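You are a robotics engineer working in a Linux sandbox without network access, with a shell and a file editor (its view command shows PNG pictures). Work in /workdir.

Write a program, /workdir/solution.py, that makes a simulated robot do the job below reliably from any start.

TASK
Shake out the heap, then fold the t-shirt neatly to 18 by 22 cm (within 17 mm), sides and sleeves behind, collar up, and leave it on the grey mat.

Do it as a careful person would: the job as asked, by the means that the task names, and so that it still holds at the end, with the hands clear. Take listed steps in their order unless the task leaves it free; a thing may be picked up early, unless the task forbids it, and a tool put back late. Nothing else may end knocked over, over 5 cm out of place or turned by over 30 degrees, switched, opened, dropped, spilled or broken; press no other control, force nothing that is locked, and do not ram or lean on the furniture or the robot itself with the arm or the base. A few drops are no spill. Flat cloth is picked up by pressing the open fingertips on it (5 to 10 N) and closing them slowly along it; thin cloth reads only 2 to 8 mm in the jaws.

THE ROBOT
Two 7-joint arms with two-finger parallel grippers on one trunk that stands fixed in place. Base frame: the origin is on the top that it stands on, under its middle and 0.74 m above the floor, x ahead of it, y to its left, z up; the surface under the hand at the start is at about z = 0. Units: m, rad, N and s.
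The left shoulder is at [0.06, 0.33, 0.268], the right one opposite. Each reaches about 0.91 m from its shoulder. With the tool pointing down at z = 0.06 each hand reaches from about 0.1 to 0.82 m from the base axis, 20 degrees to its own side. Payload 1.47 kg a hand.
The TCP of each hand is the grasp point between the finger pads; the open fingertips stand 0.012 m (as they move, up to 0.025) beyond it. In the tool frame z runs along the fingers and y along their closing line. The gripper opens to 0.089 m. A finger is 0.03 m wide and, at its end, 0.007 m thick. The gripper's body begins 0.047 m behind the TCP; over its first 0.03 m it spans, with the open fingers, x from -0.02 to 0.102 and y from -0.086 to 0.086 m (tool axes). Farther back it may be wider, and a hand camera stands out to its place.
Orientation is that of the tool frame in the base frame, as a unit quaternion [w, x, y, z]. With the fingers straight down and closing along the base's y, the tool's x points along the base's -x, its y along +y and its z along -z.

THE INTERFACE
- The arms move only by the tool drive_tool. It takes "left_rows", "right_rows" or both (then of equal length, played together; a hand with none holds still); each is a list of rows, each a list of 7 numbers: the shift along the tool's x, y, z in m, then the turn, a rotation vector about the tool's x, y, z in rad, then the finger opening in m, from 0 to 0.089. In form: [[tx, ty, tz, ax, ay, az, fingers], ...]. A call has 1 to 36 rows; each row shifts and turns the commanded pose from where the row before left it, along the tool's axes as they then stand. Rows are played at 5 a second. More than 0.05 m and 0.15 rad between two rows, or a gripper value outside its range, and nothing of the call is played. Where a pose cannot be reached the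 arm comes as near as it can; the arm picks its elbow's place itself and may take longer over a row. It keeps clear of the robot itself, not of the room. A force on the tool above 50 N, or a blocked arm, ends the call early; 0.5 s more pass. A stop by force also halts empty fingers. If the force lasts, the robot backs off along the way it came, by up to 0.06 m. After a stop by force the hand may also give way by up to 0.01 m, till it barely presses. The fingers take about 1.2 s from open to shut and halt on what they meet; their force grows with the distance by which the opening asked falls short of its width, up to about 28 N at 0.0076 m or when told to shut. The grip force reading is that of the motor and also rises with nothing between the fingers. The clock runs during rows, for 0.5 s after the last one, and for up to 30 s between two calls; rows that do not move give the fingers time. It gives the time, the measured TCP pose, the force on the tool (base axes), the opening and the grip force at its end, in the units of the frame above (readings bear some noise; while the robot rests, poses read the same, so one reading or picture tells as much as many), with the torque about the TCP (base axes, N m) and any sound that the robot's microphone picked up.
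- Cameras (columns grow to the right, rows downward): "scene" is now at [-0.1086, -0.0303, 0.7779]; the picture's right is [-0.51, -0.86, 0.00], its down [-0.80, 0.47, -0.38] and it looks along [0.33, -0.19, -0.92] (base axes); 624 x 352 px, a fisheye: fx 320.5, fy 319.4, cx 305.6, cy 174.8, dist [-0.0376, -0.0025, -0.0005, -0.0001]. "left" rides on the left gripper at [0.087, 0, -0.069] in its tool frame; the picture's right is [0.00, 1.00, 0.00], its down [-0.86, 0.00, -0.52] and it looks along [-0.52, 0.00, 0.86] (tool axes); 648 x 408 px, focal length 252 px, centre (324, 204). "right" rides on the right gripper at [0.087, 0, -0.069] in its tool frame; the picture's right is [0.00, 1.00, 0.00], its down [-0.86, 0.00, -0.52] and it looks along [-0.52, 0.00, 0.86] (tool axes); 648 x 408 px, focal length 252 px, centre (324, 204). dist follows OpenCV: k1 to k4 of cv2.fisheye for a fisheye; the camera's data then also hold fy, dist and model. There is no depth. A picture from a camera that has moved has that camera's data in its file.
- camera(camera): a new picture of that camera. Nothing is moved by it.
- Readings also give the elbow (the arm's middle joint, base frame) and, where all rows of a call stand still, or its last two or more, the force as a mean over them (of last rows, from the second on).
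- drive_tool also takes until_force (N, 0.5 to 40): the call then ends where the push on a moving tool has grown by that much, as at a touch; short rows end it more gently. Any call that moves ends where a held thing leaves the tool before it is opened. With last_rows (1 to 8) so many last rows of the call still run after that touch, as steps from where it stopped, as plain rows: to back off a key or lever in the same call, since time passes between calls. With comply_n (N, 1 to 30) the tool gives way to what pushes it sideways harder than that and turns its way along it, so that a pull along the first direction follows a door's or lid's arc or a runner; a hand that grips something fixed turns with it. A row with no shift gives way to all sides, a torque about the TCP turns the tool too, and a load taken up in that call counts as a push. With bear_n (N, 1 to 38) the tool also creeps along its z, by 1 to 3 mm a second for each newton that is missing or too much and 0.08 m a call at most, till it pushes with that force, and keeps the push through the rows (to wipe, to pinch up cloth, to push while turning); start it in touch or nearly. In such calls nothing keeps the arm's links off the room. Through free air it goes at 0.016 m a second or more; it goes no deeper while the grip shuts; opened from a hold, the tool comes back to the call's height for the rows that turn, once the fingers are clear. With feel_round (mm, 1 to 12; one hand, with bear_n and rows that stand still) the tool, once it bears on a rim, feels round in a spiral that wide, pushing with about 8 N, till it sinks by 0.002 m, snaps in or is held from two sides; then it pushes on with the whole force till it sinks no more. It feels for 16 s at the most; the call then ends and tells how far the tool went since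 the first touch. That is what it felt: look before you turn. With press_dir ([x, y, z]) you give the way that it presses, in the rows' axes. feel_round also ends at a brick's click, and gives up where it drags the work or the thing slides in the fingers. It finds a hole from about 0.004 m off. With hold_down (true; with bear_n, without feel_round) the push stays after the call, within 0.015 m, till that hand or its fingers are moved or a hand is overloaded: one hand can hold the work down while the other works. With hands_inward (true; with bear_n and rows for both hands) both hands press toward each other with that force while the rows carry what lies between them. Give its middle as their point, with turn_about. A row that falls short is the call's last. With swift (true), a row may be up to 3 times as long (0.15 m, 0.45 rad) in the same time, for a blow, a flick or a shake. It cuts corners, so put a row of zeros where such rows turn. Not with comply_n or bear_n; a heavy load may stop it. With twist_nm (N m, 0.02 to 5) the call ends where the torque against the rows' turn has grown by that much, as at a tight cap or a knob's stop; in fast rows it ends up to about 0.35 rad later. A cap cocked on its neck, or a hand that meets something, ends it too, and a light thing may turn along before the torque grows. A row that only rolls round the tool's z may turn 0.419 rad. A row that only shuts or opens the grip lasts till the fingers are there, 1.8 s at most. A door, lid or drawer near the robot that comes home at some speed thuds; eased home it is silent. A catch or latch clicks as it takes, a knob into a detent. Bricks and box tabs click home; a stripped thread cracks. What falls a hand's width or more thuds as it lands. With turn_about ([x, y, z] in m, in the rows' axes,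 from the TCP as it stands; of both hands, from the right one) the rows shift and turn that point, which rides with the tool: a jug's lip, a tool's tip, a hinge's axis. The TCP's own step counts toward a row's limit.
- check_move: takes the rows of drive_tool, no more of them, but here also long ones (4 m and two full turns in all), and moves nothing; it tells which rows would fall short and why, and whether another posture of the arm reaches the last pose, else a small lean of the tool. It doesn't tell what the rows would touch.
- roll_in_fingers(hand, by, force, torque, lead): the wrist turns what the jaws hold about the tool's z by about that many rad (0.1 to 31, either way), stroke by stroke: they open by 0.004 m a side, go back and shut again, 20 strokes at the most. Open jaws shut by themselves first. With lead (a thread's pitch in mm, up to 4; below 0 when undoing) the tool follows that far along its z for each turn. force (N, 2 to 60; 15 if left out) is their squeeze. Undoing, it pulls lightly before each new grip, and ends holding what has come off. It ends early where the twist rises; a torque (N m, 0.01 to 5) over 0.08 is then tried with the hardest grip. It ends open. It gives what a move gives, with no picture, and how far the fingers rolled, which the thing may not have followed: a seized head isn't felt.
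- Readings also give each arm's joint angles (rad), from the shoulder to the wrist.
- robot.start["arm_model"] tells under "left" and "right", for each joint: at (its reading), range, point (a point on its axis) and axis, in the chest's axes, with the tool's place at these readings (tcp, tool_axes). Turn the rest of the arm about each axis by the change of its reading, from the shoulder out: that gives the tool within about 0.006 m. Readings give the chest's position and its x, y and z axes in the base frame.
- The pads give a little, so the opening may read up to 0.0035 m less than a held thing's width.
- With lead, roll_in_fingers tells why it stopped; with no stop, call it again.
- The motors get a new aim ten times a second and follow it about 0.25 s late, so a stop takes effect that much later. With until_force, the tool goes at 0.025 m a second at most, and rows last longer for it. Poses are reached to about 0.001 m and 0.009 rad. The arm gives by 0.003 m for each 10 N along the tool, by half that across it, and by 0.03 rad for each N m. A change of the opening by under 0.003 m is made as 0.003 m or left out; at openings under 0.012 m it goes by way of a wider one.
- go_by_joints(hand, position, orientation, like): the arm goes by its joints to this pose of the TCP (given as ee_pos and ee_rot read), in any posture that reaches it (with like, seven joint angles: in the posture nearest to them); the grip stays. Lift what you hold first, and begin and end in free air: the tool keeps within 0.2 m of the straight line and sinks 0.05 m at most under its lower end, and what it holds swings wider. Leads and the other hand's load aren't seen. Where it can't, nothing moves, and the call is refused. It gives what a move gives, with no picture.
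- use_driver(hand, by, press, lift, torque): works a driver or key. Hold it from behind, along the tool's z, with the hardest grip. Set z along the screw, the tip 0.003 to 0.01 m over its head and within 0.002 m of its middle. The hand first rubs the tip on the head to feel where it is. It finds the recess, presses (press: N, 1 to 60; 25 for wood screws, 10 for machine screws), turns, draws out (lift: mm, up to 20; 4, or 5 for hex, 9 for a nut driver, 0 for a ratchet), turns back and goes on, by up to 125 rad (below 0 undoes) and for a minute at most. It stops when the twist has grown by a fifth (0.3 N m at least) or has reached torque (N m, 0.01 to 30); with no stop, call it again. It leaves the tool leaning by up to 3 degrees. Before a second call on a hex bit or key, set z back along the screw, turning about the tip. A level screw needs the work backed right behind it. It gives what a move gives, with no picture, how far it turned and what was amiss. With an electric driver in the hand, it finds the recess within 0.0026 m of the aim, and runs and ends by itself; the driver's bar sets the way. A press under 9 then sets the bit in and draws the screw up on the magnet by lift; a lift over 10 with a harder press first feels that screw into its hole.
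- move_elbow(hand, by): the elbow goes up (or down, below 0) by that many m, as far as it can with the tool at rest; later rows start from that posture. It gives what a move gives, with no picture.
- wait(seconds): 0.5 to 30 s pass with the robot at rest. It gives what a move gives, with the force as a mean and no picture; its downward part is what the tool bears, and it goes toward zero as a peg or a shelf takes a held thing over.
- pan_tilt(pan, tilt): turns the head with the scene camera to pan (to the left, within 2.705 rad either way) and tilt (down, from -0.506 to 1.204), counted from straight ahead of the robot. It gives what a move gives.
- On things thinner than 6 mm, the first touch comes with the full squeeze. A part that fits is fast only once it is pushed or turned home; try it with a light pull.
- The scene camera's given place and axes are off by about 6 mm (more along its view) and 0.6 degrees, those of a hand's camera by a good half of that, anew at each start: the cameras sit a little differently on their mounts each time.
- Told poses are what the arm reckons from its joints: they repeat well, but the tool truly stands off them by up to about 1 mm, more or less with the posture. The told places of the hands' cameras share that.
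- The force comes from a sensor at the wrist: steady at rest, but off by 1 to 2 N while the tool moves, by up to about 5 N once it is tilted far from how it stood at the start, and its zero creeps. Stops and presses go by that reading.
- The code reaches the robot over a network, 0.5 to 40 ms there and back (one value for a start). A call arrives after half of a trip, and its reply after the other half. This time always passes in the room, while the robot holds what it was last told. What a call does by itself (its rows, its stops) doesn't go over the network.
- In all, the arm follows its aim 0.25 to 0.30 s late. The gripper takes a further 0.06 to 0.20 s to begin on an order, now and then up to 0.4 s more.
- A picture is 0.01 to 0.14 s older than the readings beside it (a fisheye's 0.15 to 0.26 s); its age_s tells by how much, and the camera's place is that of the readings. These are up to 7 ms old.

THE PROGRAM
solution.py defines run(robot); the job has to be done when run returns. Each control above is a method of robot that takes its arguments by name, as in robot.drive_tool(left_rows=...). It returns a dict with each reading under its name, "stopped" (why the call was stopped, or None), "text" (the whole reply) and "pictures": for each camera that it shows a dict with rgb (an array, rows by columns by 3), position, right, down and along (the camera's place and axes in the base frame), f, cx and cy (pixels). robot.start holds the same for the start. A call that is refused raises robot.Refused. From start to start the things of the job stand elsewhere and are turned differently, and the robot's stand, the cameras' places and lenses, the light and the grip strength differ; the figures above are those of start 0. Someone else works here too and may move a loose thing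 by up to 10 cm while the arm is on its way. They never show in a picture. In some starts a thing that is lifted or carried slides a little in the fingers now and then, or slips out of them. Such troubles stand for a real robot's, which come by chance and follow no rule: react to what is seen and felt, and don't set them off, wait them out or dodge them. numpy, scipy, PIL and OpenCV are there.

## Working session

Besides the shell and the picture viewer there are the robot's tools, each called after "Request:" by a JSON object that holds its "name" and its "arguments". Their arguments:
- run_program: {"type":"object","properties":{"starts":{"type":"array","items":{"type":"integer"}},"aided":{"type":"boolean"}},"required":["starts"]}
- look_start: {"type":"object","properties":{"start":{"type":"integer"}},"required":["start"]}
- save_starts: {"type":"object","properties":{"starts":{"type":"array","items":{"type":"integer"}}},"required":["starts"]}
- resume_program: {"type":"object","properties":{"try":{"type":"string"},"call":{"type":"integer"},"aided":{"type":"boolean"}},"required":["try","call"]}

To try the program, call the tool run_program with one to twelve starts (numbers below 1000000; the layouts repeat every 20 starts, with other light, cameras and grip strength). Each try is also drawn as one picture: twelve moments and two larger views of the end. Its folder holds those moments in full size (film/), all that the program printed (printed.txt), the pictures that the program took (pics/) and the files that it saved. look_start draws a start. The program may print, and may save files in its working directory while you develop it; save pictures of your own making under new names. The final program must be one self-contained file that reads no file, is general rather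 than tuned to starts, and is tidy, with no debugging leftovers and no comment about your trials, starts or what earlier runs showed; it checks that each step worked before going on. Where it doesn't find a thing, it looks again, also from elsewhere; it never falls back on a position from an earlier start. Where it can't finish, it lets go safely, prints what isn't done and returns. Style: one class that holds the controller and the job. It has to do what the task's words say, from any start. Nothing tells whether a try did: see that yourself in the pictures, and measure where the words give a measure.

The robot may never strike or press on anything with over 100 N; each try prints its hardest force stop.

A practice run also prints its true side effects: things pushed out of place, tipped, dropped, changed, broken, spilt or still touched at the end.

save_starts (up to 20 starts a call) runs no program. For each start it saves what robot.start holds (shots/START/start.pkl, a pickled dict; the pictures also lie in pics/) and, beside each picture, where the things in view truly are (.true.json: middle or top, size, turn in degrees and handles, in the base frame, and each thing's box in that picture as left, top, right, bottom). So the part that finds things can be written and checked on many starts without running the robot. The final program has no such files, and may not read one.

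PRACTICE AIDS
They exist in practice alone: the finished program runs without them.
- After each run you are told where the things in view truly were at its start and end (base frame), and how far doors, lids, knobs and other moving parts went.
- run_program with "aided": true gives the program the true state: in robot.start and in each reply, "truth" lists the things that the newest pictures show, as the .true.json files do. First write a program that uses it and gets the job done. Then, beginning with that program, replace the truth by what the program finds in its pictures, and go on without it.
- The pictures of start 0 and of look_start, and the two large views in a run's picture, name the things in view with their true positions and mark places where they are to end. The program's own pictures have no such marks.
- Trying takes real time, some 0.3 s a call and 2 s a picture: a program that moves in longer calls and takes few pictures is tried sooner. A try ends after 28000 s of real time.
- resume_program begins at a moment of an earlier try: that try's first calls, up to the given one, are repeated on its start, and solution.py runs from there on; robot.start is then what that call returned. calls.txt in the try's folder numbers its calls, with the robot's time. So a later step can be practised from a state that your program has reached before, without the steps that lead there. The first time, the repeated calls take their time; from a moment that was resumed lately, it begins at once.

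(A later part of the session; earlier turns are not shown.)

```bash
cd /workdir; wc -l src/*.py; cat dev/build.py; cat dev/ed.py; cat src/a_geometry.py
```

```text
  181 src/a_geometry.py
  230 src/b_vision.py
  633 src/c_job.py
  200 src/d_fold.py
 1244 total
import glob,pickle,numpy as np,sys
DEF=dict(short=.025,side_drop=.02,rise=.85,span=.035,parts=(1,1,.75,.5,.25,0,0),let=.018,stroke=.025,lost=.01,
 inset=.008,hem_along=.03,top_in=.012,top_short=-.056,top_rise=.5,top_step=.048,top_drop=.008,wider=.0,x_min=0.,ease=.006,drag_in=.005,drag_up=.004,
 rough=.008,flat=.0065,collar=.008,sleeve=.228,yoke=.0042,top_x=.078,settle=1.,sh_width=.30,relays=3,folded=.006,once=True,rounds=70,limit=400,snaps=True)
def source(): return ''.join(open(f).read() for f in sorted(glob.glob('src/[a-d]_*.py')))
def build(variants={},**d):
    VV={}
    for s,v in variants.items():
        st=pickle.load(open(f'shots/{s}/start.pkl','rb'))
        VV[tuple(np.round(st['pictures']['scene']['position'],4).tolist())]=v
    assert len(VV)==len(variants)
    open('solution.py','w').write(source()+f'\nV={dict(DEF,**d)!r}\nVARIANTS={VV!r}\n'+open('dev/hook.py').read())
if __name__=='__main__': build()
def sub(p,*prs):
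    p={'a':'src/a_geometry.py','b':'src/b_vision.py','c':'src/c_job.py','d':'src/d_fold.py'}.get(p,p)
    s=open(p).read()
    for a,b in zip(prs[::2],prs[1::2]):
        assert s.count(a)==1,(a,s.count(a))
        s=s.replace(a,b)
    open(p,'w').write(s)
"""Shake out a heaped t-shirt, fold it to a neat rectangle and leave it on the grey mat.

A pose of a hand is [x, y, z, yaw, lean_x, lean_y]: yaw is the heading of the hand's camera side and
lean the direction and angle by which the fingers point away from straight down.  A frame is
[x, y, heading]; a frame of the shirt has its origin in the middle of the hem and heads to the collar.
"""
import contextlib
import itertools
from types import SimpleNamespace

import cv2
import numpy as np
from scipy import ndimage, optimize
from scipy.spatial.transform import Rotation

# The robot.
HANDS = ("left", "right")
SHOULDER = {"left": np.array([0.06, 0.33]), "right": np.array([0.06, -0.33])}
SHOULDER_HEIGHT, UPPER_ARM, FOREARM, ELBOW_RADIUS = 0.268, 0.298, 0.351, 0.125
POSTS = np.array([[0.06, 0.33, 0.07], [0.06, -0.33, 0.07], [0.0, 0.0, 0.06], [0.045, 0.0, 0.035]])
REST = {"left": np.array([0.47, 0.35, 0.3, 0, 0, 0]), "right": np.array([0.47, -0.35, 0.3, 0, 0, 0])}
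MIDDLE = np.array([0.38, 0.02])    # where both hands work best
PLAIN_POSTURE = [0.0, 0.0, 0.0, 1.4, 0.0, 1.4, 0.0]
WRIST_RANGE = 2.75
WIDE, SPAN = 0.089, 0.04          # finger openings for looking and for pinching
TOUCH, HOVER = 0.028, 0.12        # tool heights with shut fingertips on the top, and above the cloth
COMFORT = 0.04                    # a clearance beyond which more is no better

# The shirt: the size asked for, and half of its outline from the hem to the collar, open and folded in.
WIDTH, LENGTH, TOLERANCE = 0.18, 0.22, 0.017
HALF_COLLAR = [[0.062, 0.421], [0.052, 0.437], [0.04, 0.425], [0, 0.422]]
HALF_OPEN = np.array([[0, 0], [0.158, 0], [0.158, 0.125], [0.158, 0.255], [0.2, 0.245], [0.246, 0.324],
                      [0.137, 0.394], *HALF_COLLAR])
HALF_FOLDED = np.array([[0, 0], *([WIDTH / 2, along] for along in (0, 0.135, 0.27, 0.41)), *HALF_COLLAR])
CREASE = 0.192    # from the hem to the last fold; the collar's half is the longer one and covers the other
RIGHT, LEFT, HALF = FOLDS = (1, -1, 0)    # the two side folds, by the sign of their side, and the last fold

# The grid on which the table is seen from above.
CELL, GRID_CORNER = 0.002, np.array([-0.4, -1.0])
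GRID = np.stack(np.mgrid[0:700, 0:1000], -1) * CELL + GRID_CORNER


def unit(angle):
    return np.stack([np.cos(angle), np.sin(angle)], -1)


def heading(vector):
    return np.arctan2(vector[..., 1], vector[..., 0])


def norm(vector):
    return np.sqrt((vector * vector).sum(-1))


def wrap(angle):
    return (angle + np.pi) % (2 * np.pi) - np.pi


def turned(frame, vectors):
    """Vectors (across, along) of one or many frames, in base axes."""
    along = unit(np.asarray(frame)[..., 2, None])
    vectors = np.asarray(vectors, float)
    return vectors[..., :1] * along[..., ::-1] * [1, -1] + vectors[..., 1:] * along


def place(frame, points):
    return np.asarray(frame)[..., None, :2] + turned(frame, points)


def local(frame, points):
    """Points of the base frame as (across, along) of a frame."""
    return (points - frame[:2]) @ unit(np.array([frame[2] - np.pi / 2, frame[2]])).T


def place_poses(frame, poses):
    """Hand poses given in one or many frames, in the base frame."""
    poses = np.asarray(poses, float)
    yaw = poses[:, 3] + np.asarray(frame)[..., 2, None] - np.pi / 2
    return np.concatenate([place(frame, poses[:, :2]), np.stack([poses[:, 2] + 0 * yaw, yaw], -1),
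                           turned(frame, poses[:, 4:])], -1)


def inside(box, points):
    """How far points lie inside a box (frame, low corner, high corner); below zero outside."""
    at = local(box.frame, points)
    return np.minimum(at - box.low, box.high - at).min(-1)


def sample(field, points):
    cells = np.moveaxis((np.asarray(points) - GRID_CORNER) / CELL, -1, 0)
    return ndimage.map_coordinates(field, cells.reshape(2, -1), order=1, mode="nearest").reshape(cells.shape[1:])


def distance_from(mask):
    return np.minimum(cv2.distanceTransform((~mask).astype(np.uint8), cv2.DIST_L2, 5) * CELL, 1.0)


def patch(*rows):
    """Points (across, along) spread over a patch that is given as rows of along and half of its width there."""
    alongs, widths = np.transpose(rows)
    return np.array([[part * np.interp(along, alongs, widths), along]
                     for along in np.linspace(alongs[0], alongs[-1], 7) for part in np.linspace(-1, 1, 7)])


def outline(folds=()):
    """The corners of the shirt's outline after these side folds."""
    right, left = (HALF_FOLDED if side in folds else HALF_OPEN for side in (RIGHT, LEFT))
    return np.vstack([right, left[-2:0:-1] * [-1, 1]])


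def pattern(folds=(), sleeve=0):
    """Evenly spaced points of that outline, each with its outward normal; of the sleeves only that on one side."""
    corners, rows = outline(folds), []
    for a, b in zip(corners, np.roll(corners, -1, 0)):
        count = round(norm(b - a) / 0.005)
        rows += [[*(a + (b - a) * (i + 0.5) / count), *unit(heading(b - a) - np.pi / 2)] for i in range(count)]
    rows = np.array(rows)
    return rows[(abs(rows[:, 0]) < 0.1) | (abs(rows[:, 1] - 0.303) > 0.076) | (sleeve * rows[:, 0] > 0)]


YOKE = pattern()[pattern()[:, 1] > 0.3]
YOKES = [rows[(rows[:, 1] > 0.27) & (side * rows[:, 0] > -0.13)] for side in (RIGHT, LEFT) for rows in [pattern((), side)]]
HEM = pattern()[pattern()[:, 1] < 0.17]
PACKAGE = np.array([[side * WIDTH / 2, CREASE - back] for side, back in ((-1, LENGTH), (1, LENGTH), (1, 0), (-1, 0))])


# ---------------------------------------------------------------- the arms

def arm_shape(radius, height, lean):
    """For a tool at that distance from its shoulder: how far the wrist is from the shoulder and
    how far the elbow stands out toward the tool."""
    out = radius - 0.25 * np.sin(lean) - 0.076 * np.cos(lean)
    up = height + 0.25 * np.cos(lean) - 0.076 * np.sin(lean) - SHOULDER_HEIGHT
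    stretch = np.hypot(out, up) + 1e-9
    cosine = (UPPER_ARM ** 2 + stretch ** 2 - FOREARM ** 2) / (2 * UPPER_ARM * stretch)
    return stretch, UPPER_ARM * np.cos(np.arctan2(up, out) + np.arccos(np.clip(cosine, -1, 1)))


def lean_limits():
    """By radius, height and room behind the shoulder in cm: the least outward lean that keeps the arm from
    stretching out, and the most that keeps its elbow within that room."""
    radius, height, lean = np.mgrid[0:1:0.01, 0:0.7:0.01, -0.55:0.85:0.01]
    stretch, elbow = arm_shape(radius, height, lean)
    least = np.where((stretch > 0.615) & (radius > 0.3), lean, -0.55).max(-1)
    most = [np.where((elbow < -room) | (stretch < 0.145), lean, 0.85).min(-1) for room in np.arange(0, 0.145, 0.01)]
    return np.stack([least] * len(most), -1), np.stack(most, -1)


LEAST_LEAN, MOST_LEAN = lean_limits()
BEARINGS = np.linspace(-np.pi, np.pi, 61)
DISC_RADII = np.array([0.042, 0.042, 0.04, 0.055, 0.055, 0.055, 0.055, 0.06, 0.053])


def elbow_margin(room, elbow, out):
    """How far an elbow, with its housing and some drift to either side, stays from the walls."""
    aside = 0.04 * out[..., ::-1] * [1, -1]
    return np.minimum(inside(room, elbow + aside), inside(room, elbow - aside)) - ELBOW_RADIUS


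def leaning(lean):
    return Rotation.from_rotvec([lean[1], -lean[0], 0])


def wrist_angle(hand, pose):
    return pose[..., 3] - heading(pose[..., :2] - SHOULDER[hand])


def wrist_excess(hand, pose):
    """By how much a pose asks the wrist to turn farther than it can."""
    twist = wrist_angle(hand, pose)
    return twist - np.clip(twist, -WRIST_RANGE, WRIST_RANGE)


def unwound(hand, path, flip):
    """A path with the tool turned by flip about its own axis and its yaw counted from the arm's direction."""
    path = path.copy()
    path[..., 3] += flip
    twist = wrist_angle(hand, path)
    middle = (twist.min(-1, keepdims=True) + twist.max(-1, keepdims=True)) / 2
    path[..., 3] += wrap(middle) - middle
    return path
```

```bash
cd /workdir; cat src/b_vision.py
```

```text
# ---------------------------------------------------------------- pictures

def project(picture, points):
    offset = np.asarray(points, np.float32) - np.float32(picture["position"])
    x, y, z = (offset @ np.float32(picture[axis]) for axis in ("right", "down", "along"))
    if picture.get("model") == "fisheye":
        radius = np.hypot(x, y) + 1e-9
        angle = np.arctan2(radius, z)
        scale = angle * np.polyval([*picture["dist"][::-1], 1], angle ** 2) / radius
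        scale = np.where(angle < 1.2, scale, 1e4)
    else:
        scale = 1 / np.maximum(z, 1e-4)
    return np.stack([picture["cx"] + picture["f"] * x * scale,
                     picture["cy"] + picture.get("fy", picture["f"]) * y * scale], -1).astype(np.float32)


def clear_of_fingers(picture, opening):
    """The pixels of a hand's picture that its own fingers don't cover."""
    camera = dict(picture, position=[0.087, 0, -0.069], right=[0, 1, 0], down=[-0.854, 0, -0.52],
                  along=[-0.52, 0, 0.854])
    clear = np.ones(picture["rgb"].shape[:2], np.uint8)
    tip = 0.029 - 0.13 * opening
    for side in (1, -1):
        corners = [[x, side * (opening / 2 + y), z] for x in (-0.018, 0.018)
                   for y, z in ((-0.006, tip), (0.012, tip), (-0.006, -0.05), (0.028, -0.035))]
        cv2.fillConvexPoly(clear, cv2.convexHull(project(camera, corners).astype(np.int32)), 0)
    return clear


def from_above(picture, opening=None, height=0.005):
    """A picture laid onto the table's grid as yellowness, redness and lightness, and what it covers."""
    red, green, blue = np.moveaxis(np.log(cv2.GaussianBlur(np.float32(picture["rgb"]), (0, 0), 0.7) + 6), -1, 0)
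    clear = np.ones(red.shape, np.uint8) if opening is None else clear_of_fingers(picture, opening)
    yellow = 2 * green - red - blue
    others = yellow[(yellow < 0.3) & (clear > 0)]
    yellow -= np.median(others) if others.size else 0
    pixels = project(picture, np.dstack([GRID, np.full(GRID.shape[:2], height)]))
    layers = (cv2.remap(np.float32(layer), pixels, None, cv2.INTER_LINEAR) for layer in (yellow, red - blue, green, clear))
    yellow, red, light, seen = layers
    return SimpleNamespace(yellow=yellow, red=red, light=light, seen=seen > 0.99)


def merged(view, earlier):
    """A view with its gaps filled from an earlier one."""
    if earlier is None:
        return view
    layers = {name: np.where(view.seen, layer, getattr(earlier, name)) for name, layer in vars(view).items()}
    return SimpleNamespace(**layers)


def opened(mask, size):
    return cv2.morphologyEx(mask.astype(np.uint8), cv2.MORPH_OPEN, np.ones((size, size), np.uint8)) > 0


def largest_patch(mask):
    """The contour of a mask's largest patch, or None if it is small."""
    contours = cv2.findContours(mask.astype(np.uint8), cv2.RETR_EXTERNAL, cv2.CHAIN_APPROX_NONE)[0]
    contour = max(contours, key=cv2.contourArea, default=None)
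    return None if contour is None or cv2.contourArea(contour) * CELL ** 2 < 0.002 else contour


def filled(contour):
    return cv2.drawContours(np.zeros(GRID.shape[:2], np.uint8), [contour], 0, 1, -1) > 0


def find_shirt(view, free=True):
    """The largest yellow patch of a view, or None; what is blue within it, and free of other things, is its print."""
    contour = largest_patch(opened((view.yellow > 0.28) & view.seen, 2))
    if contour is None:
        return None
    yellow = filled(contour)
    hull = filled(cv2.convexHull(contour))
    printed = opened(hull & (yellow | free) & view.seen & (view.red < np.median(view.red[yellow]) - 1.12), 3)
    contour = largest_patch(yellow | (distance_from(printed) < 0.005) & hull)
    mask, edge = filled(contour), contour[:, 0, ::-1] * CELL + GRID_CORNER
    outside = distance_from(mask) - distance_from(~mask)
    return SimpleNamespace(mask=mask, edge=edge, cells=GRID[mask], area=mask.sum() * CELL ** 2,
                           middle=(edge.min(0) + edge.max(0)) / 2, print=GRID[printed],
                           outside=cv2.GaussianBlur(outside, (0, 0), 0.7),
                           cut=edge[sample(distance_from(~view.seen), edge) < 0.005])


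def misfit(shirt, frame, part):
    """How far, on average, a part of the shirt's pattern is from the outline seen."""
    errors = [abs(sample(shirt.outside, place(frame, part[:, :2] + step * part[:, 2:])) - step)
              for step in (-0.005, 0.005)]
    return np.minimum((errors[0] + errors[1]) / 2, 0.015).mean(-1)


def refine_pattern(shirt, start, part):
    """The frame near a given one at which a part of the pattern lies best on the outline seen, and its misfit."""
    pivot = part[None, :, :2].mean(1)

    def changed(change):
        frame = start + change * [1, 1, 5]
        frame[:2] += (turned(start, pivot) - turned(frame, pivot))[0]
        return frame

    found = optimize.minimize(lambda change: misfit(shirt, changed(change), part), np.zeros(3), method="Nelder-Mead",
                              options=dict(initial_simplex=0.005 * np.eye(4, 3), xatol=3e-4, fatol=1e-5))
    return changed(found.x), found.fun


def fit_pattern(shirt, part, angles=np.arange(0, 2 * np.pi, 0.1)):
    """The frame, at about one of these headings, at which a part of the pattern fits best, and its misfit."""
    frames = np.array([[*point, angle] for point in shirt.edge[::3] for angle in angles])
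    frames[:, :2] -= turned(frames, part[None, len(part) // 2, :2])[:, 0]
    rough = misfit(shirt, frames, part[::1 + len(part) // 40])
    return min((refine_pattern(shirt, start, part) for start in frames[np.argsort(rough)[:8]]), key=lambda fit: fit[1])


def locate(shirt, face_up):
    """The frame of a shirt that lies partly open, and which part shows it: "all", "hem", "yoke" or None."""
    frame, error = fit_pattern(shirt, pattern())
    NOTE('whole', frame, error, face_up)
    if error < V['rough'] and shirt.area > 0.12:
        return frame, "all"
    frame, error = fit_pattern(shirt, HEM)
    NOTE('hem', frame, error)
    if error < 0.0045 and shirt.area > 0.085:
        return frame, "hem"
    fits = [fit_pattern(shirt, part) for part in (YOKE, *YOKES)]
    frame, error = min((fits[0][0], fits[0][1] + 0.0008), *fits[1:], key=lambda fit: fit[1])
    NOTE('yoke', frame, error)
    if error < (0.006 if face_up else V['yoke']) and shirt.area > (0.06 if face_up else 0.072):
        return frame, "yoke"
    return None, None


def edge_from(shirt, frame, start, direction):
    """Where the outline is met on the way from a point of the shirt; all in the shirt's frame."""
    points = np.asarray(start) + np.arange(0, 0.35, 0.001)[:, None] * direction
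    return points[np.argmax(sample(shirt.outside, place(frame, points)) > 0)]


def side_edge(shirt, frame, side):
    reaches = [side * edge_from(shirt, frame, (0, along), [side, 0])[0] for along in np.arange(0.03, 0.39, 0.02)]
    return side * np.quantile(reaches, 0.8)


def hem_edge(shirt, frame):
    return np.median([edge_from(shirt, frame, (across, 0.1), [0, -1])[1] for across in np.arange(-0.06, 0.07, 0.02)])


def top_edge(shirt, frame, across):
    return edge_from(shirt, frame, (across, 0.33), [0, 1])[1]


def spread(shirt, frame, side):
    """For one side of an open shirt: how far the collar stands out from the shoulder and the sleeve from the middle."""
    collar = max(top_edge(shirt, frame, side * across) for across in np.arange(0.02, 0.065, 0.005))
    return collar - top_edge(shirt, frame, side * 0.085), (side * local(frame, shirt.edge)[:, 0]).max()


def on_cloth(shirt, point):
    """The nearest point that lies just within the outline."""
    cells = GRID[shirt.outside < -0.002]
    return cells[norm(cells - point).argmin()]


def inward(shirt, point):
    """The direction from a point near the outline to the cloth round it."""
    return unit(heading(shirt.cells[norm(shirt.cells - point) < 0.04].mean(0) - point))


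def find_tips(shirt):
    """The corners that stick out of the outline: where to pinch each, its direction and how blunt it is."""
    hull = cv2.convexHull(np.float32(shirt.edge))[:, 0]
    tips = []
    for point in hull:
        way_in = inward(shirt, point)
        blunt = (norm(shirt.cells - point) < 0.04).sum() * CELL ** 2 / (np.pi * 0.04 ** 2)
        tips.append(SimpleNamespace(point=point + 0.012 * way_in, direction=heading(-way_in), blunt=blunt))
    kept = []
    for tip in sorted(tips, key=lambda tip: tip.blunt):
        if all(norm(tip.point - other.point) > 0.04 for other in kept):
            kept.append(tip)
    return kept


def against_mat(view):
    """Redness and lightness of a view compared with those of the mat, on which the robot stands."""
    ahead = view.seen & (view.yellow < 0.2) & (GRID[..., 0] > 0.09) & (norm(GRID) < 0.24)
    if ahead.sum() < 300:
        return None
    return view.red - np.median(view.red[ahead]), view.light - np.median(view.light[ahead])


def map_table(views):
    """Boxes of the mat, of the table and of the room that the arms may use. Later views count more."""
    red, light, yellow, seen = np.zeros((4, *GRID.shape[:2]), np.float32)
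    for view in views:
        colours = against_mat(view)
        if colours:
            red[view.seen], light[view.seen] = (layer[view.seen] for layer in colours)
            yellow[view.seen], seen[view.seen] = view.yellow[view.seen], 1
    wood = opened((red > 0.23) & (light > np.maximum(0.4 - 2.4 * red, -1.0)), 2)
    wood[[0, -1]] = wood[:, [0, -1]] = False
    grey = opened((abs(red) < 0.14) & (abs(light) < 0.4), 3)
    rim = GRID[wood & (distance_from(~wood) < 1.5 * CELL) & (yellow < 0.1)]
    angles = np.radians(np.arange(0, 90, 0.5))
    bins = np.arange(-1.5, 1.5, 0.008)
    frame = np.array([0.18, 0, max(angles, key=lambda angle: sum(
        (np.histogram(rim @ unit(angle + turn), bins)[0] ** 2).sum() for turn in (0, np.pi / 2)))])

    pieces = ndimage.label(wood)[0]
    mat = ndimage.label(grey)[0]
    mat = mat == np.argmax(np.bincount(mat[norm(GRID - frame[:2]) < 0.2])[1:]) + 1
    wood &= np.isin(pieces, pieces[distance_from(mat) < 0.015])

    steps = np.arange(0, 1.1, CELL)
    ends = np.zeros((3, 2, 2))
    for axis, (side, sign) in itertools.product((0, 1), enumerate((-1, 1))):
        rays = np.stack(np.meshgrid(sign * steps, np.arange(-0.55, 0.55, 0.005)), -1)
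        rays = place(frame, rays[..., ::-1] if axis else rays)
        on_wood, on_mat, dark, known = (sample(np.float32(layer), rays) > 0.5
                                        for layer in (wood & (yellow < 0.2), mat, light < -0.35, seen))
        index = np.arange(len(rays))
        first, last = on_wood.argmax(1), len(steps) - 1 - on_wood[:, ::-1].argmax(1)
        beside_mat = (first > 8) & on_mat[index, first - 8]
        outermost = on_wood.any(1)
        outermost &= abs(last - np.quantile(last[outermost], 0.8)) < 15
        beyond = outermost[:, None] & (abs(steps - steps[last, None] - 0.15) < 0.09)
        floor = dark[beyond].sum() > 0.14 * (known[beyond].sum() + 300)
        table = np.median(steps[last[outermost]]) + CELL
        rim = np.median(steps[first[beside_mat]]) if beside_mat.any() else table
        ends[:, side, axis] = sign * np.array([rim, table, table + 0.5 * floor])
    return [SimpleNamespace(frame=frame, low=low, high=high) for low, high in ends]
```

```bash
cd /workdir; sed -n 1,330p src/c_job.py
```

```text
# ---------------------------------------------------------------- paths, in the shirt's frame

def arc(start, end, yaw, drop, rise, count):
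    """Poses that carry a pinched point over a fold and bring it down again."""
    angles = np.linspace(0, np.pi, count)
    part = (1 - np.cos(angles)) / 2
    way = np.subtract(end, start)
    path = np.zeros((count, 6))
    path[:, :2] = start + part[:, None] * way
    path[:, 2] = TOUCH + rise * norm(way) / 2 * np.sin(angles) + drop * part
    path[:, 3] = yaw
    return path


def side_paths(side, line, points, count):
    """The paths of points on one side of the shirt in a fold along across = line."""
    return [arc((across, along), (2 * line - across + side * V['short'], along), np.pi / 2, V['side_drop'], V['rise'], count)
            for across, along in points]


def half_paths(points, hem, count):
    """The paths of the two shoulders when they are folded down toward the hem."""
    return [arc((across, along), (across, 2 * (hem + CREASE) - along), 0, V['top_drop'], V['top_rise'], count)
            for across, along in points]


def usual_paths(fold):
    if fold == HALF:
        return half_paths([(0.066, 0.41), (-0.066, 0.41)], 0, 5)
    return side_paths(fold, fold * WIDTH / 2, [(fold * 0.23, 0.31), (fold * 0.15, 0.03)], 4)


def lay_profile(depth):
    """Distance from the end and height of hands that shake out and lay down cloth that hangs so deep."""
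    return np.array([[0.45 * depth, min(depth + 0.13, 0.57)], [depth + 0.035, depth + TOUCH + 0.03],
                     [depth - 0.04, depth + TOUCH - 0.025], [0.6 * depth - 0.01, 0.6 * depth + TOUCH],
                     [0.3 * depth + 0.015, 0.3 * depth + TOUCH + 0.015], [0.04, TOUCH + 0.035], [0, TOUCH + 0.004]])


def framed(frames, point, turn):
    """The frames that stand at a point of these frames, turned by an angle."""
    return np.concatenate([place(frames, [point])[..., 0, :], frames[..., 2:] + turn], -1)


def overall(*margins):
    """One figure for several clearances: the least counts most."""
    margins = np.minimum(np.stack(np.broadcast_arrays(*margins)), COMFORT)
    return margins.min(0) + 0.1 * (margins.mean(0) - margins.min(0))


def insisting(margin):
    """What a clearance adds to a plan's worth: little while there is room, and a steep loss where there is none."""
    return 0.3 * np.minimum(margin - COMFORT, 0) + 5 * np.minimum(margin - 0.005, 0)


SHOULDERS = np.array([[-0.14, 0.39], [0.14, 0.39]])    # where the left and the right hand hold the shirt


def for_left_hand(frame, face_up, point):
    """Whether the left hand has to hold this side of the shirt, for it to be laid face down."""
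    return int((local(frame, point)[0] > 0) == face_up)


class Setback(Exception):
    """A step didn't go as planned; the hands let go and the shirt is looked at anew."""


class Refusal(Setback):
    """The robot refused a call, and nothing moved."""


class ShirtFolder:
    def __init__(self, robot):
        self.robot = robot
        self.reading = robot.start
        self.pose = {hand: REST[hand].copy() for hand in HANDS}
        self.opening = {hand: WIDE for hand in HANDS}
        self.random = np.random.default_rng(0)
        self.mat = self.table = self.room = None
        self.elbow_room = {hand: np.full(len(BEARINGS), 0.14) for hand in HANDS}
        self.clutter = np.zeros(GRID.shape[:2], bool)
        self.from_clutter = distance_from(self.clutter)
        self.shirt = self.expected = self.frame = self.laid = None
        self.hangs, self.folds, self.setbacks = [], [], 0

    # ------------------------------------------------------------ controls

    def call(self, control, **arguments):
        try:
            reply = getattr(self.robot, control)(**arguments)
        except self.robot.Refused as refusal:
            raise Refusal(f"{control} was refused: {refusal}")
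        self.reading = {**self.reading, **reply}
        if reply.get("stopped"):
            self.halted(reply["stopped"])
        return reply

    def halted(self, reason):
        """Takes note of where the hands stand after a move that ended early, and gives the step up."""
        for hand in HANDS:
            fingers = self.rotation(hand).apply([0, 0, 1])
            lean = np.arccos(np.clip(-fingers[2], -1, 1)) * unit(heading(fingers))
            yaw = heading((leaning(lean).inv() * self.rotation(hand)).apply([1, 0, 0]))
            self.pose[hand] = np.r_[self.position(hand), self.pose[hand][3] + wrap(yaw - self.pose[hand][3]), lean]
        raise Setback(reason)

    def position(self, hand):
        return np.array(self.reading[hand + "_ee_pos"])

    def rotation(self, hand):
        return Rotation.from_quat(np.roll(self.reading[hand + "_ee_rot"], -1))

    def lean(self, hand, pose):
        """The lean of a pose with what the arm needs added to it in free air."""
        offset = pose[..., :2] - SHOULDER[hand]
        radius, out = norm(offset), unit(heading(offset))
        at = np.stack([radius, pose[..., 2], np.interp(heading(offset), BEARINGS, self.elbow_room[hand])]) / 0.01
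        least, most = (ndimage.map_coordinates(table, at.reshape(3, -1), order=1, mode="nearest").reshape(radius.shape)
                       for table in (LEAST_LEAN, MOST_LEAN))
        asked = (pose[..., 4:] * out).sum(-1)
        added = (np.clip(asked, least, np.maximum(least, most)) - asked) * np.clip((pose[..., 2] - 0.035) / 0.025, 0, 1)
        return pose[..., 4:] + added[..., None] * out

    def orientation(self, hand, pose):
        return leaning(self.lean(hand, pose)) * Rotation.from_euler("xz", [np.pi, pose[3] - wrist_excess(hand, pose)])

    def view(self, camera, height=0.005):
        picture = self.call("camera", camera=camera)["pictures"][camera]
        return from_above(picture, self.opening.get(camera), height)

    def go(self, hand, pose, posture):
        self.call("go_by_joints", hand=hand, position=pose[:3].tolist(), like=[*map(float, posture)],
                  orientation=np.roll(self.orientation(hand, pose).as_quat(), 1).tolist())
        self.pose[hand] = pose.copy()

    def straighten(self, hand):
        """Brings an arm to rest in its plain posture."""
        self.go(hand, REST[hand], PLAIN_POSTURE)

    def elbow(self, hand, pose):
        """Where the elbow stands, seen from above, when it is in line with a hand at this pose."""
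        offset = pose[..., :2] - SHOULDER[hand]
        out = unit(heading(offset))
        return SHOULDER[hand] + arm_shape(norm(offset), pose[..., 2], (self.lean(hand, pose) * out).sum(-1))[1][..., None] * out

    def elbow_drift(self, hand):
        """How far the elbow stands to the left of the line from the shoulder to the hand."""
        bearing = heading(self.pose[hand][:2] - SHOULDER[hand])
        return (self.reading[hand + "_elbow"][:2] - SHOULDER[hand]) @ unit(bearing + np.pi / 2)

    def align_elbow(self, hand):
        """Takes an elbow that has drifted far, or toward a wall, back in line with its hand, if that is in free air."""
        pose, drift = self.pose[hand], self.elbow_drift(hand)
        bearing = heading(pose[:2] - SHOULDER[hand])
        elbow = np.array(self.reading[hand + "_elbow"][:2])
        gap, gap_in_line = (inside(self.room, at) - ELBOW_RADIUS for at in (elbow, elbow - drift * unit(bearing + np.pi / 2)))
        if pose[2] > 0.055 and (abs(drift) > 0.05 or gap < min(0.05, gap_in_line - 0.008)):
            posture = np.multiply(self.reading[hand + "_joint angles"], [0, 1, 0, 1, 0, 1, 0])
            twist = wrist_angle(hand, pose) - wrist_excess(hand, pose)
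            posture[[0, 6]] = np.multiply([-bearing, twist], 1 if hand == "left" else -1)
            with contextlib.suppress(Refusal):
                self.go(hand, pose, posture)

    def rows_before_pause(self, hand, path):
        """How much of a path may be played before the elbow, which lags behind the arm's swing, needs aligning."""
        bearings = heading(path[:, :2] - SHOULDER[hand])
        swing = bearings - heading(self.pose[hand][:2] - SHOULDER[hand])
        drift = self.elbow_drift(hand) + 0.17 * swing
        gap = inside(self.room, self.elbow(hand, path) + drift[:, None] * unit(bearings + np.pi / 2)) - ELBOW_RADIUS
        return np.argmax([*(abs(swing) > np.where(gap < 0.025, 0.25, 0.9))[:36], True]) or 1

    def play(self, paths, **options):
        """Plays one row for each pose of the hands' paths, with pauses for the elbows."""
        paths = {hand: np.array(path) for hand, path in paths.items()}
        while len(next(iter(paths.values()))):
            count = 36 if options else min(self.rows_before_pause(hand, path) for hand, path in paths.items())
            rows = {hand + "_rows": [] for hand in paths}
            for hand, path in paths.items():
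                position, rotation = self.position(hand), self.rotation(hand)
                for pose in path[:count]:
                    goal = self.orientation(hand, pose)
                    row = [*rotation.inv().apply(pose[:3] - position), *(rotation.inv() * goal).as_rotvec()]
                    rows[hand + "_rows"].append([*map(float, row), self.opening[hand]])
                    position, rotation, self.pose[hand] = pose[:3], goal, pose.copy()
                paths[hand] = path[count:]
            self.call("drive_tool", **rows, **options)
            if any(norm(self.position(hand) - self.pose[hand][:3]) > 0.025 for hand in paths):
                self.halted("an arm fell short of its aim")
            for hand in paths:
                self.align_elbow(hand)

    def move(self, paths, step=0.045):
        """Moves the hands together through the poses of their paths, in rows that aren't too long."""
        dense = {hand: [] for hand in paths}
        last = {hand: (self.position(hand), self.rotation(hand)) for hand in paths}
        starts = {hand: np.r_[self.position(hand), self.pose[hand][3:]] for hand in paths}
        for goals in zip(*paths.values()):
            for count in range(1, 120):
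                legs = {hand: np.linspace(starts[hand], goal, count + 1)[1:] for hand, goal in zip(paths, goals)}
                turns = {hand: Rotation.concatenate([last[hand][1]] + [self.orientation(hand, pose) for pose in leg])
                         for hand, leg in legs.items()}
                if all(norm(leg[0, :3] - last[hand][0]) <= step
                       and (turns[hand][:-1].inv() * turns[hand][1:]).magnitude().max() < 0.135
                       for hand, leg in legs.items()):
                    break
            else:
                raise Setback("a wrist can't follow the way")
            for hand, leg in legs.items():
                dense[hand] += list(leg)
                starts[hand], last[hand] = leg[-1], (leg[-1, :3], turns[hand][-1])
        self.play(dense)

    def swing(self, hand, start, goal, count=10):
        """A path through free air that keeps its distance from the arm's own base."""
        offsets = np.array([start[:2], goal[:2]]) - SHOULDER[hand]
        radii, bearings = np.linspace(*norm(offsets), count), np.linspace(*heading(offsets), count)
        path = np.linspace(start, goal, count)
        path[:, :2] = SHOULDER[hand] + radii[:, None] * unit(bearings)
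        return path

    def travel(self, goals):
        """Takes empty hands to these poses, and the other one to rest, by the clearest of a few ways."""
        goals = {**REST, **goals}
        mixed = [{**self.pose, hand: pose} for hand in HANDS for pose in (goals[hand], REST[hand])]
        ways = [[goals]] + [[halfway, goals] for halfway in mixed] + [[REST, goals]]
        ways += [[REST, {**REST, hand: goals[hand]}, goals] for hand in HANDS]
        ways += [[{**self.pose, hand: REST[hand]}, REST, goals] for hand in HANDS]
        enough = min(self.clearance(self.pose), self.clearance(goals), 0.02) - 0.002

        def paths(way):
            stops = [self.pose] + way
            return {hand: np.vstack([self.swing(hand, a[hand], b[hand])[1:] for a, b in zip(stops, stops[1:])])
                    for hand in HANDS}

        chosen = max(map(paths, ways), key=lambda plan: min(self.clearance(plan).min(), enough))
        self.note('travel', self.clearance(chosen).min(), enough)
        chosen = {hand: path for hand, path in chosen.items() if abs(path - self.pose[hand]).max() > 1e-3}
        if chosen:
            self.move({hand: path[2::3] for hand, path in chosen.items()})

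    # ------------------------------------------------------------ what is clear

    def arm(self, hand, pose):
        """Discs that cover an arm seen from above (gripper, camera, wrist, forearm, shoulder housing), and how far
        it stays from its limits, the walls and the robot's posts."""
        offset, lean, yaw = pose[..., :2] - SHOULDER[hand], self.lean(hand, pose), pose[..., 3] - wrist_excess(hand, pose)
        radius, out = norm(offset), unit(heading(offset))
        body, wrist, jaw = pose[..., :2] - 0.08 * lean, pose[..., :2] - 0.26 * lean, 0.03 * unit(yaw + np.pi / 2)
        forearm = [wrist + (SHOULDER[hand] - wrist) * part for part in (0, 0.17, 0.35, 0.55, 0.75)]
        housing = SHOULDER[hand] + 0.075 * unit(heading(offset) - 1.7 * np.sign(SHOULDER[hand][1]))
        discs = np.stack([body + jaw, body - jaw, body + 0.07 * unit(yaw), *forearm, housing], -2)
        stretch, elbow = arm_shape(radius, pose[..., 2], (lean * out).sum(-1))
        elbow = SHOULDER[hand] + elbow[..., None] * out
        posts = norm(discs[..., :4, None, :] - POSTS[:, :2]) - DISC_RADII[:4, None] - POSTS[:, 2]
        posts[..., 2:] += 0.2 * np.maximum(pose[..., 2] - 0.05, 0)[..., None, None]
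        margins = [2 * (0.64 - stretch), stretch - 0.135, posts.min((-1, -2)), norm(elbow - [-0.07, 0]) - 0.14,
                   pose[..., 0] - V['x_min'], norm(discs[..., 4:, :]).min(-1) - 0.09,
                   (inside(self.room, discs) - DISC_RADII).min(-1) - 0.01, elbow_margin(self.room, elbow, out)]
        return discs, np.min(margins, 0)

    def clearance(self, plan):
        """For each step of a plan (hand: poses), how far the arms stay from limits, walls and each other."""
        (left, left_margin), (right, right_margin) = (self.arm(hand, plan.get(hand, REST[hand])) for hand in HANDS)
        gaps = norm(left[..., :, None, :] - right[..., None, :, :]) - DISC_RADII[:, None] - DISC_RADII
        return np.minimum(gaps.min((-1, -2)), np.minimum(left_margin, right_margin))

    def ground(self, points):
        """How far cloth at these points lies from the table's edges, the robot and other things."""
        posts = (norm(points[..., None, :] - POSTS[:, :2]) - POSTS[:, 2]).min(-1)
        return np.minimum(np.minimum(inside(self.table, points), posts), sample(self.from_clutter, points) - 0.04)

    def grips(self, paths, orders=None):
        """Every way of giving these paths to the hands, each with its clearance."""
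        spots = np.array([path[..., 0, :2] for path in paths])
        on_table = np.minimum(inside(self.table, spots) - 0.015, sample(self.from_clutter, spots) - 0.03).min(0)
        for hands in orders or itertools.permutations(HANDS, len(paths)):
            for turns in itertools.product((0, np.pi), repeat=len(paths)):
                plan = {hand: unwound(hand, path, turn) for hand, path, turn in zip(hands, paths, turns)}
                twist = sum(abs(wrist_angle(hand, path[..., 0, :])) for hand, path in plan.items())
                excess = np.max([abs(wrist_excess(hand, path)).max(-1) for hand, path in plan.items()], 0)
                margin = np.minimum(self.clearance(plan).min(-1), on_table)
                yield plan, np.minimum(margin, COMFORT - 0.06 * excess) - 0.0003 * twist - 0.005 * excess

    def best_grip(self, paths, orders=None):
        return max(self.grips(paths, orders), key=lambda grip: grip[1])

    def grip_margin(self, paths, orders=None):
        return np.max([margin for _, margin in self.grips(paths, orders)], 0)

    def search(self, footprint, headings, score):
        """The frame that scores best among those, in a range of headings, at which a footprint lies on the table."""
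        frames = self.random.uniform([0.08, -0.5, headings[0]], [0.75, 0.6, headings[1]], (40000, 3))
        points = place(frames, footprint[::6])
        rough = np.minimum(self.ground(points), points[..., 0] - 0.03).min(-1)
        frames = frames[rough >= min(-0.03, np.sort(rough)[-600])][:2000]
        for sectors, keep, spread in ((12, 4, 0.03), (12, 3, 0.02), (12, 2, 0.012), (4, 3, 0.008), (1, 6, 0.004)):
            frames = frames[np.argsort(-score(frames))]
            sector = np.digitize(frames[:, 2], np.linspace(*headings, sectors + 1)[1:-1])
            best = np.vstack([frames[sector == number][:keep] for number in range(sectors)])
            near = np.repeat(best, 15, 0)
            frames = np.vstack([best, near + self.random.normal(0, spread, near.shape) * [1, 1, 3]])
        scores = score(frames)
        return frames[scores.argmax()], scores.max()

    # ------------------------------------------------------------ looking

    def survey(self):
        """Looks round with the head, and returns its views."""
        views = []
        for pan in (1.4, -1.4, 0.0):
            self.call("pan_tilt", pan=pan, tilt=1.0)
            views.append(self.view("scene", 0.0))
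        return views

    def look_down(self, point, opening=WIDE, height=0.005):
        """A view from high above that shows as much as it can round a point of the table."""
        reach, level, lean = np.mgrid[0.3:0.66:0.02, 0.44:0.57:0.04, 0:0.55:0.05].reshape(3, -1, 1)
        options = []
        for hand in HANDS:
            bearing = heading(point - SHOULDER[hand])
            out = unit(bearing)
            poses = np.c_[SHOULDER[hand] + reach * out, level, bearing + 0 * lean, lean * out]
            tilt = self.lean(hand, poses) @ out
            beyond = (poses[:, :2] - point) @ out + 0.087 * np.cos(tilt) - 0.069 * np.sin(tilt)
            above = poses[:, 2] + 0.087 * np.sin(tilt) + 0.069 * np.cos(tilt)
            shown = np.minimum(above * np.tan(tilt + 0.134) + beyond, above * np.tan(0.8 - tilt) - beyond)
            margin = np.minimum(self.clearance({hand: poses}), 0.02)
            worth = np.minimum(shown, 0.29) + 6 * margin - 0.1 * abs(beyond) - 0.1 * above
            options.append((worth.max(), hand, poses[worth.argmax()]))
```

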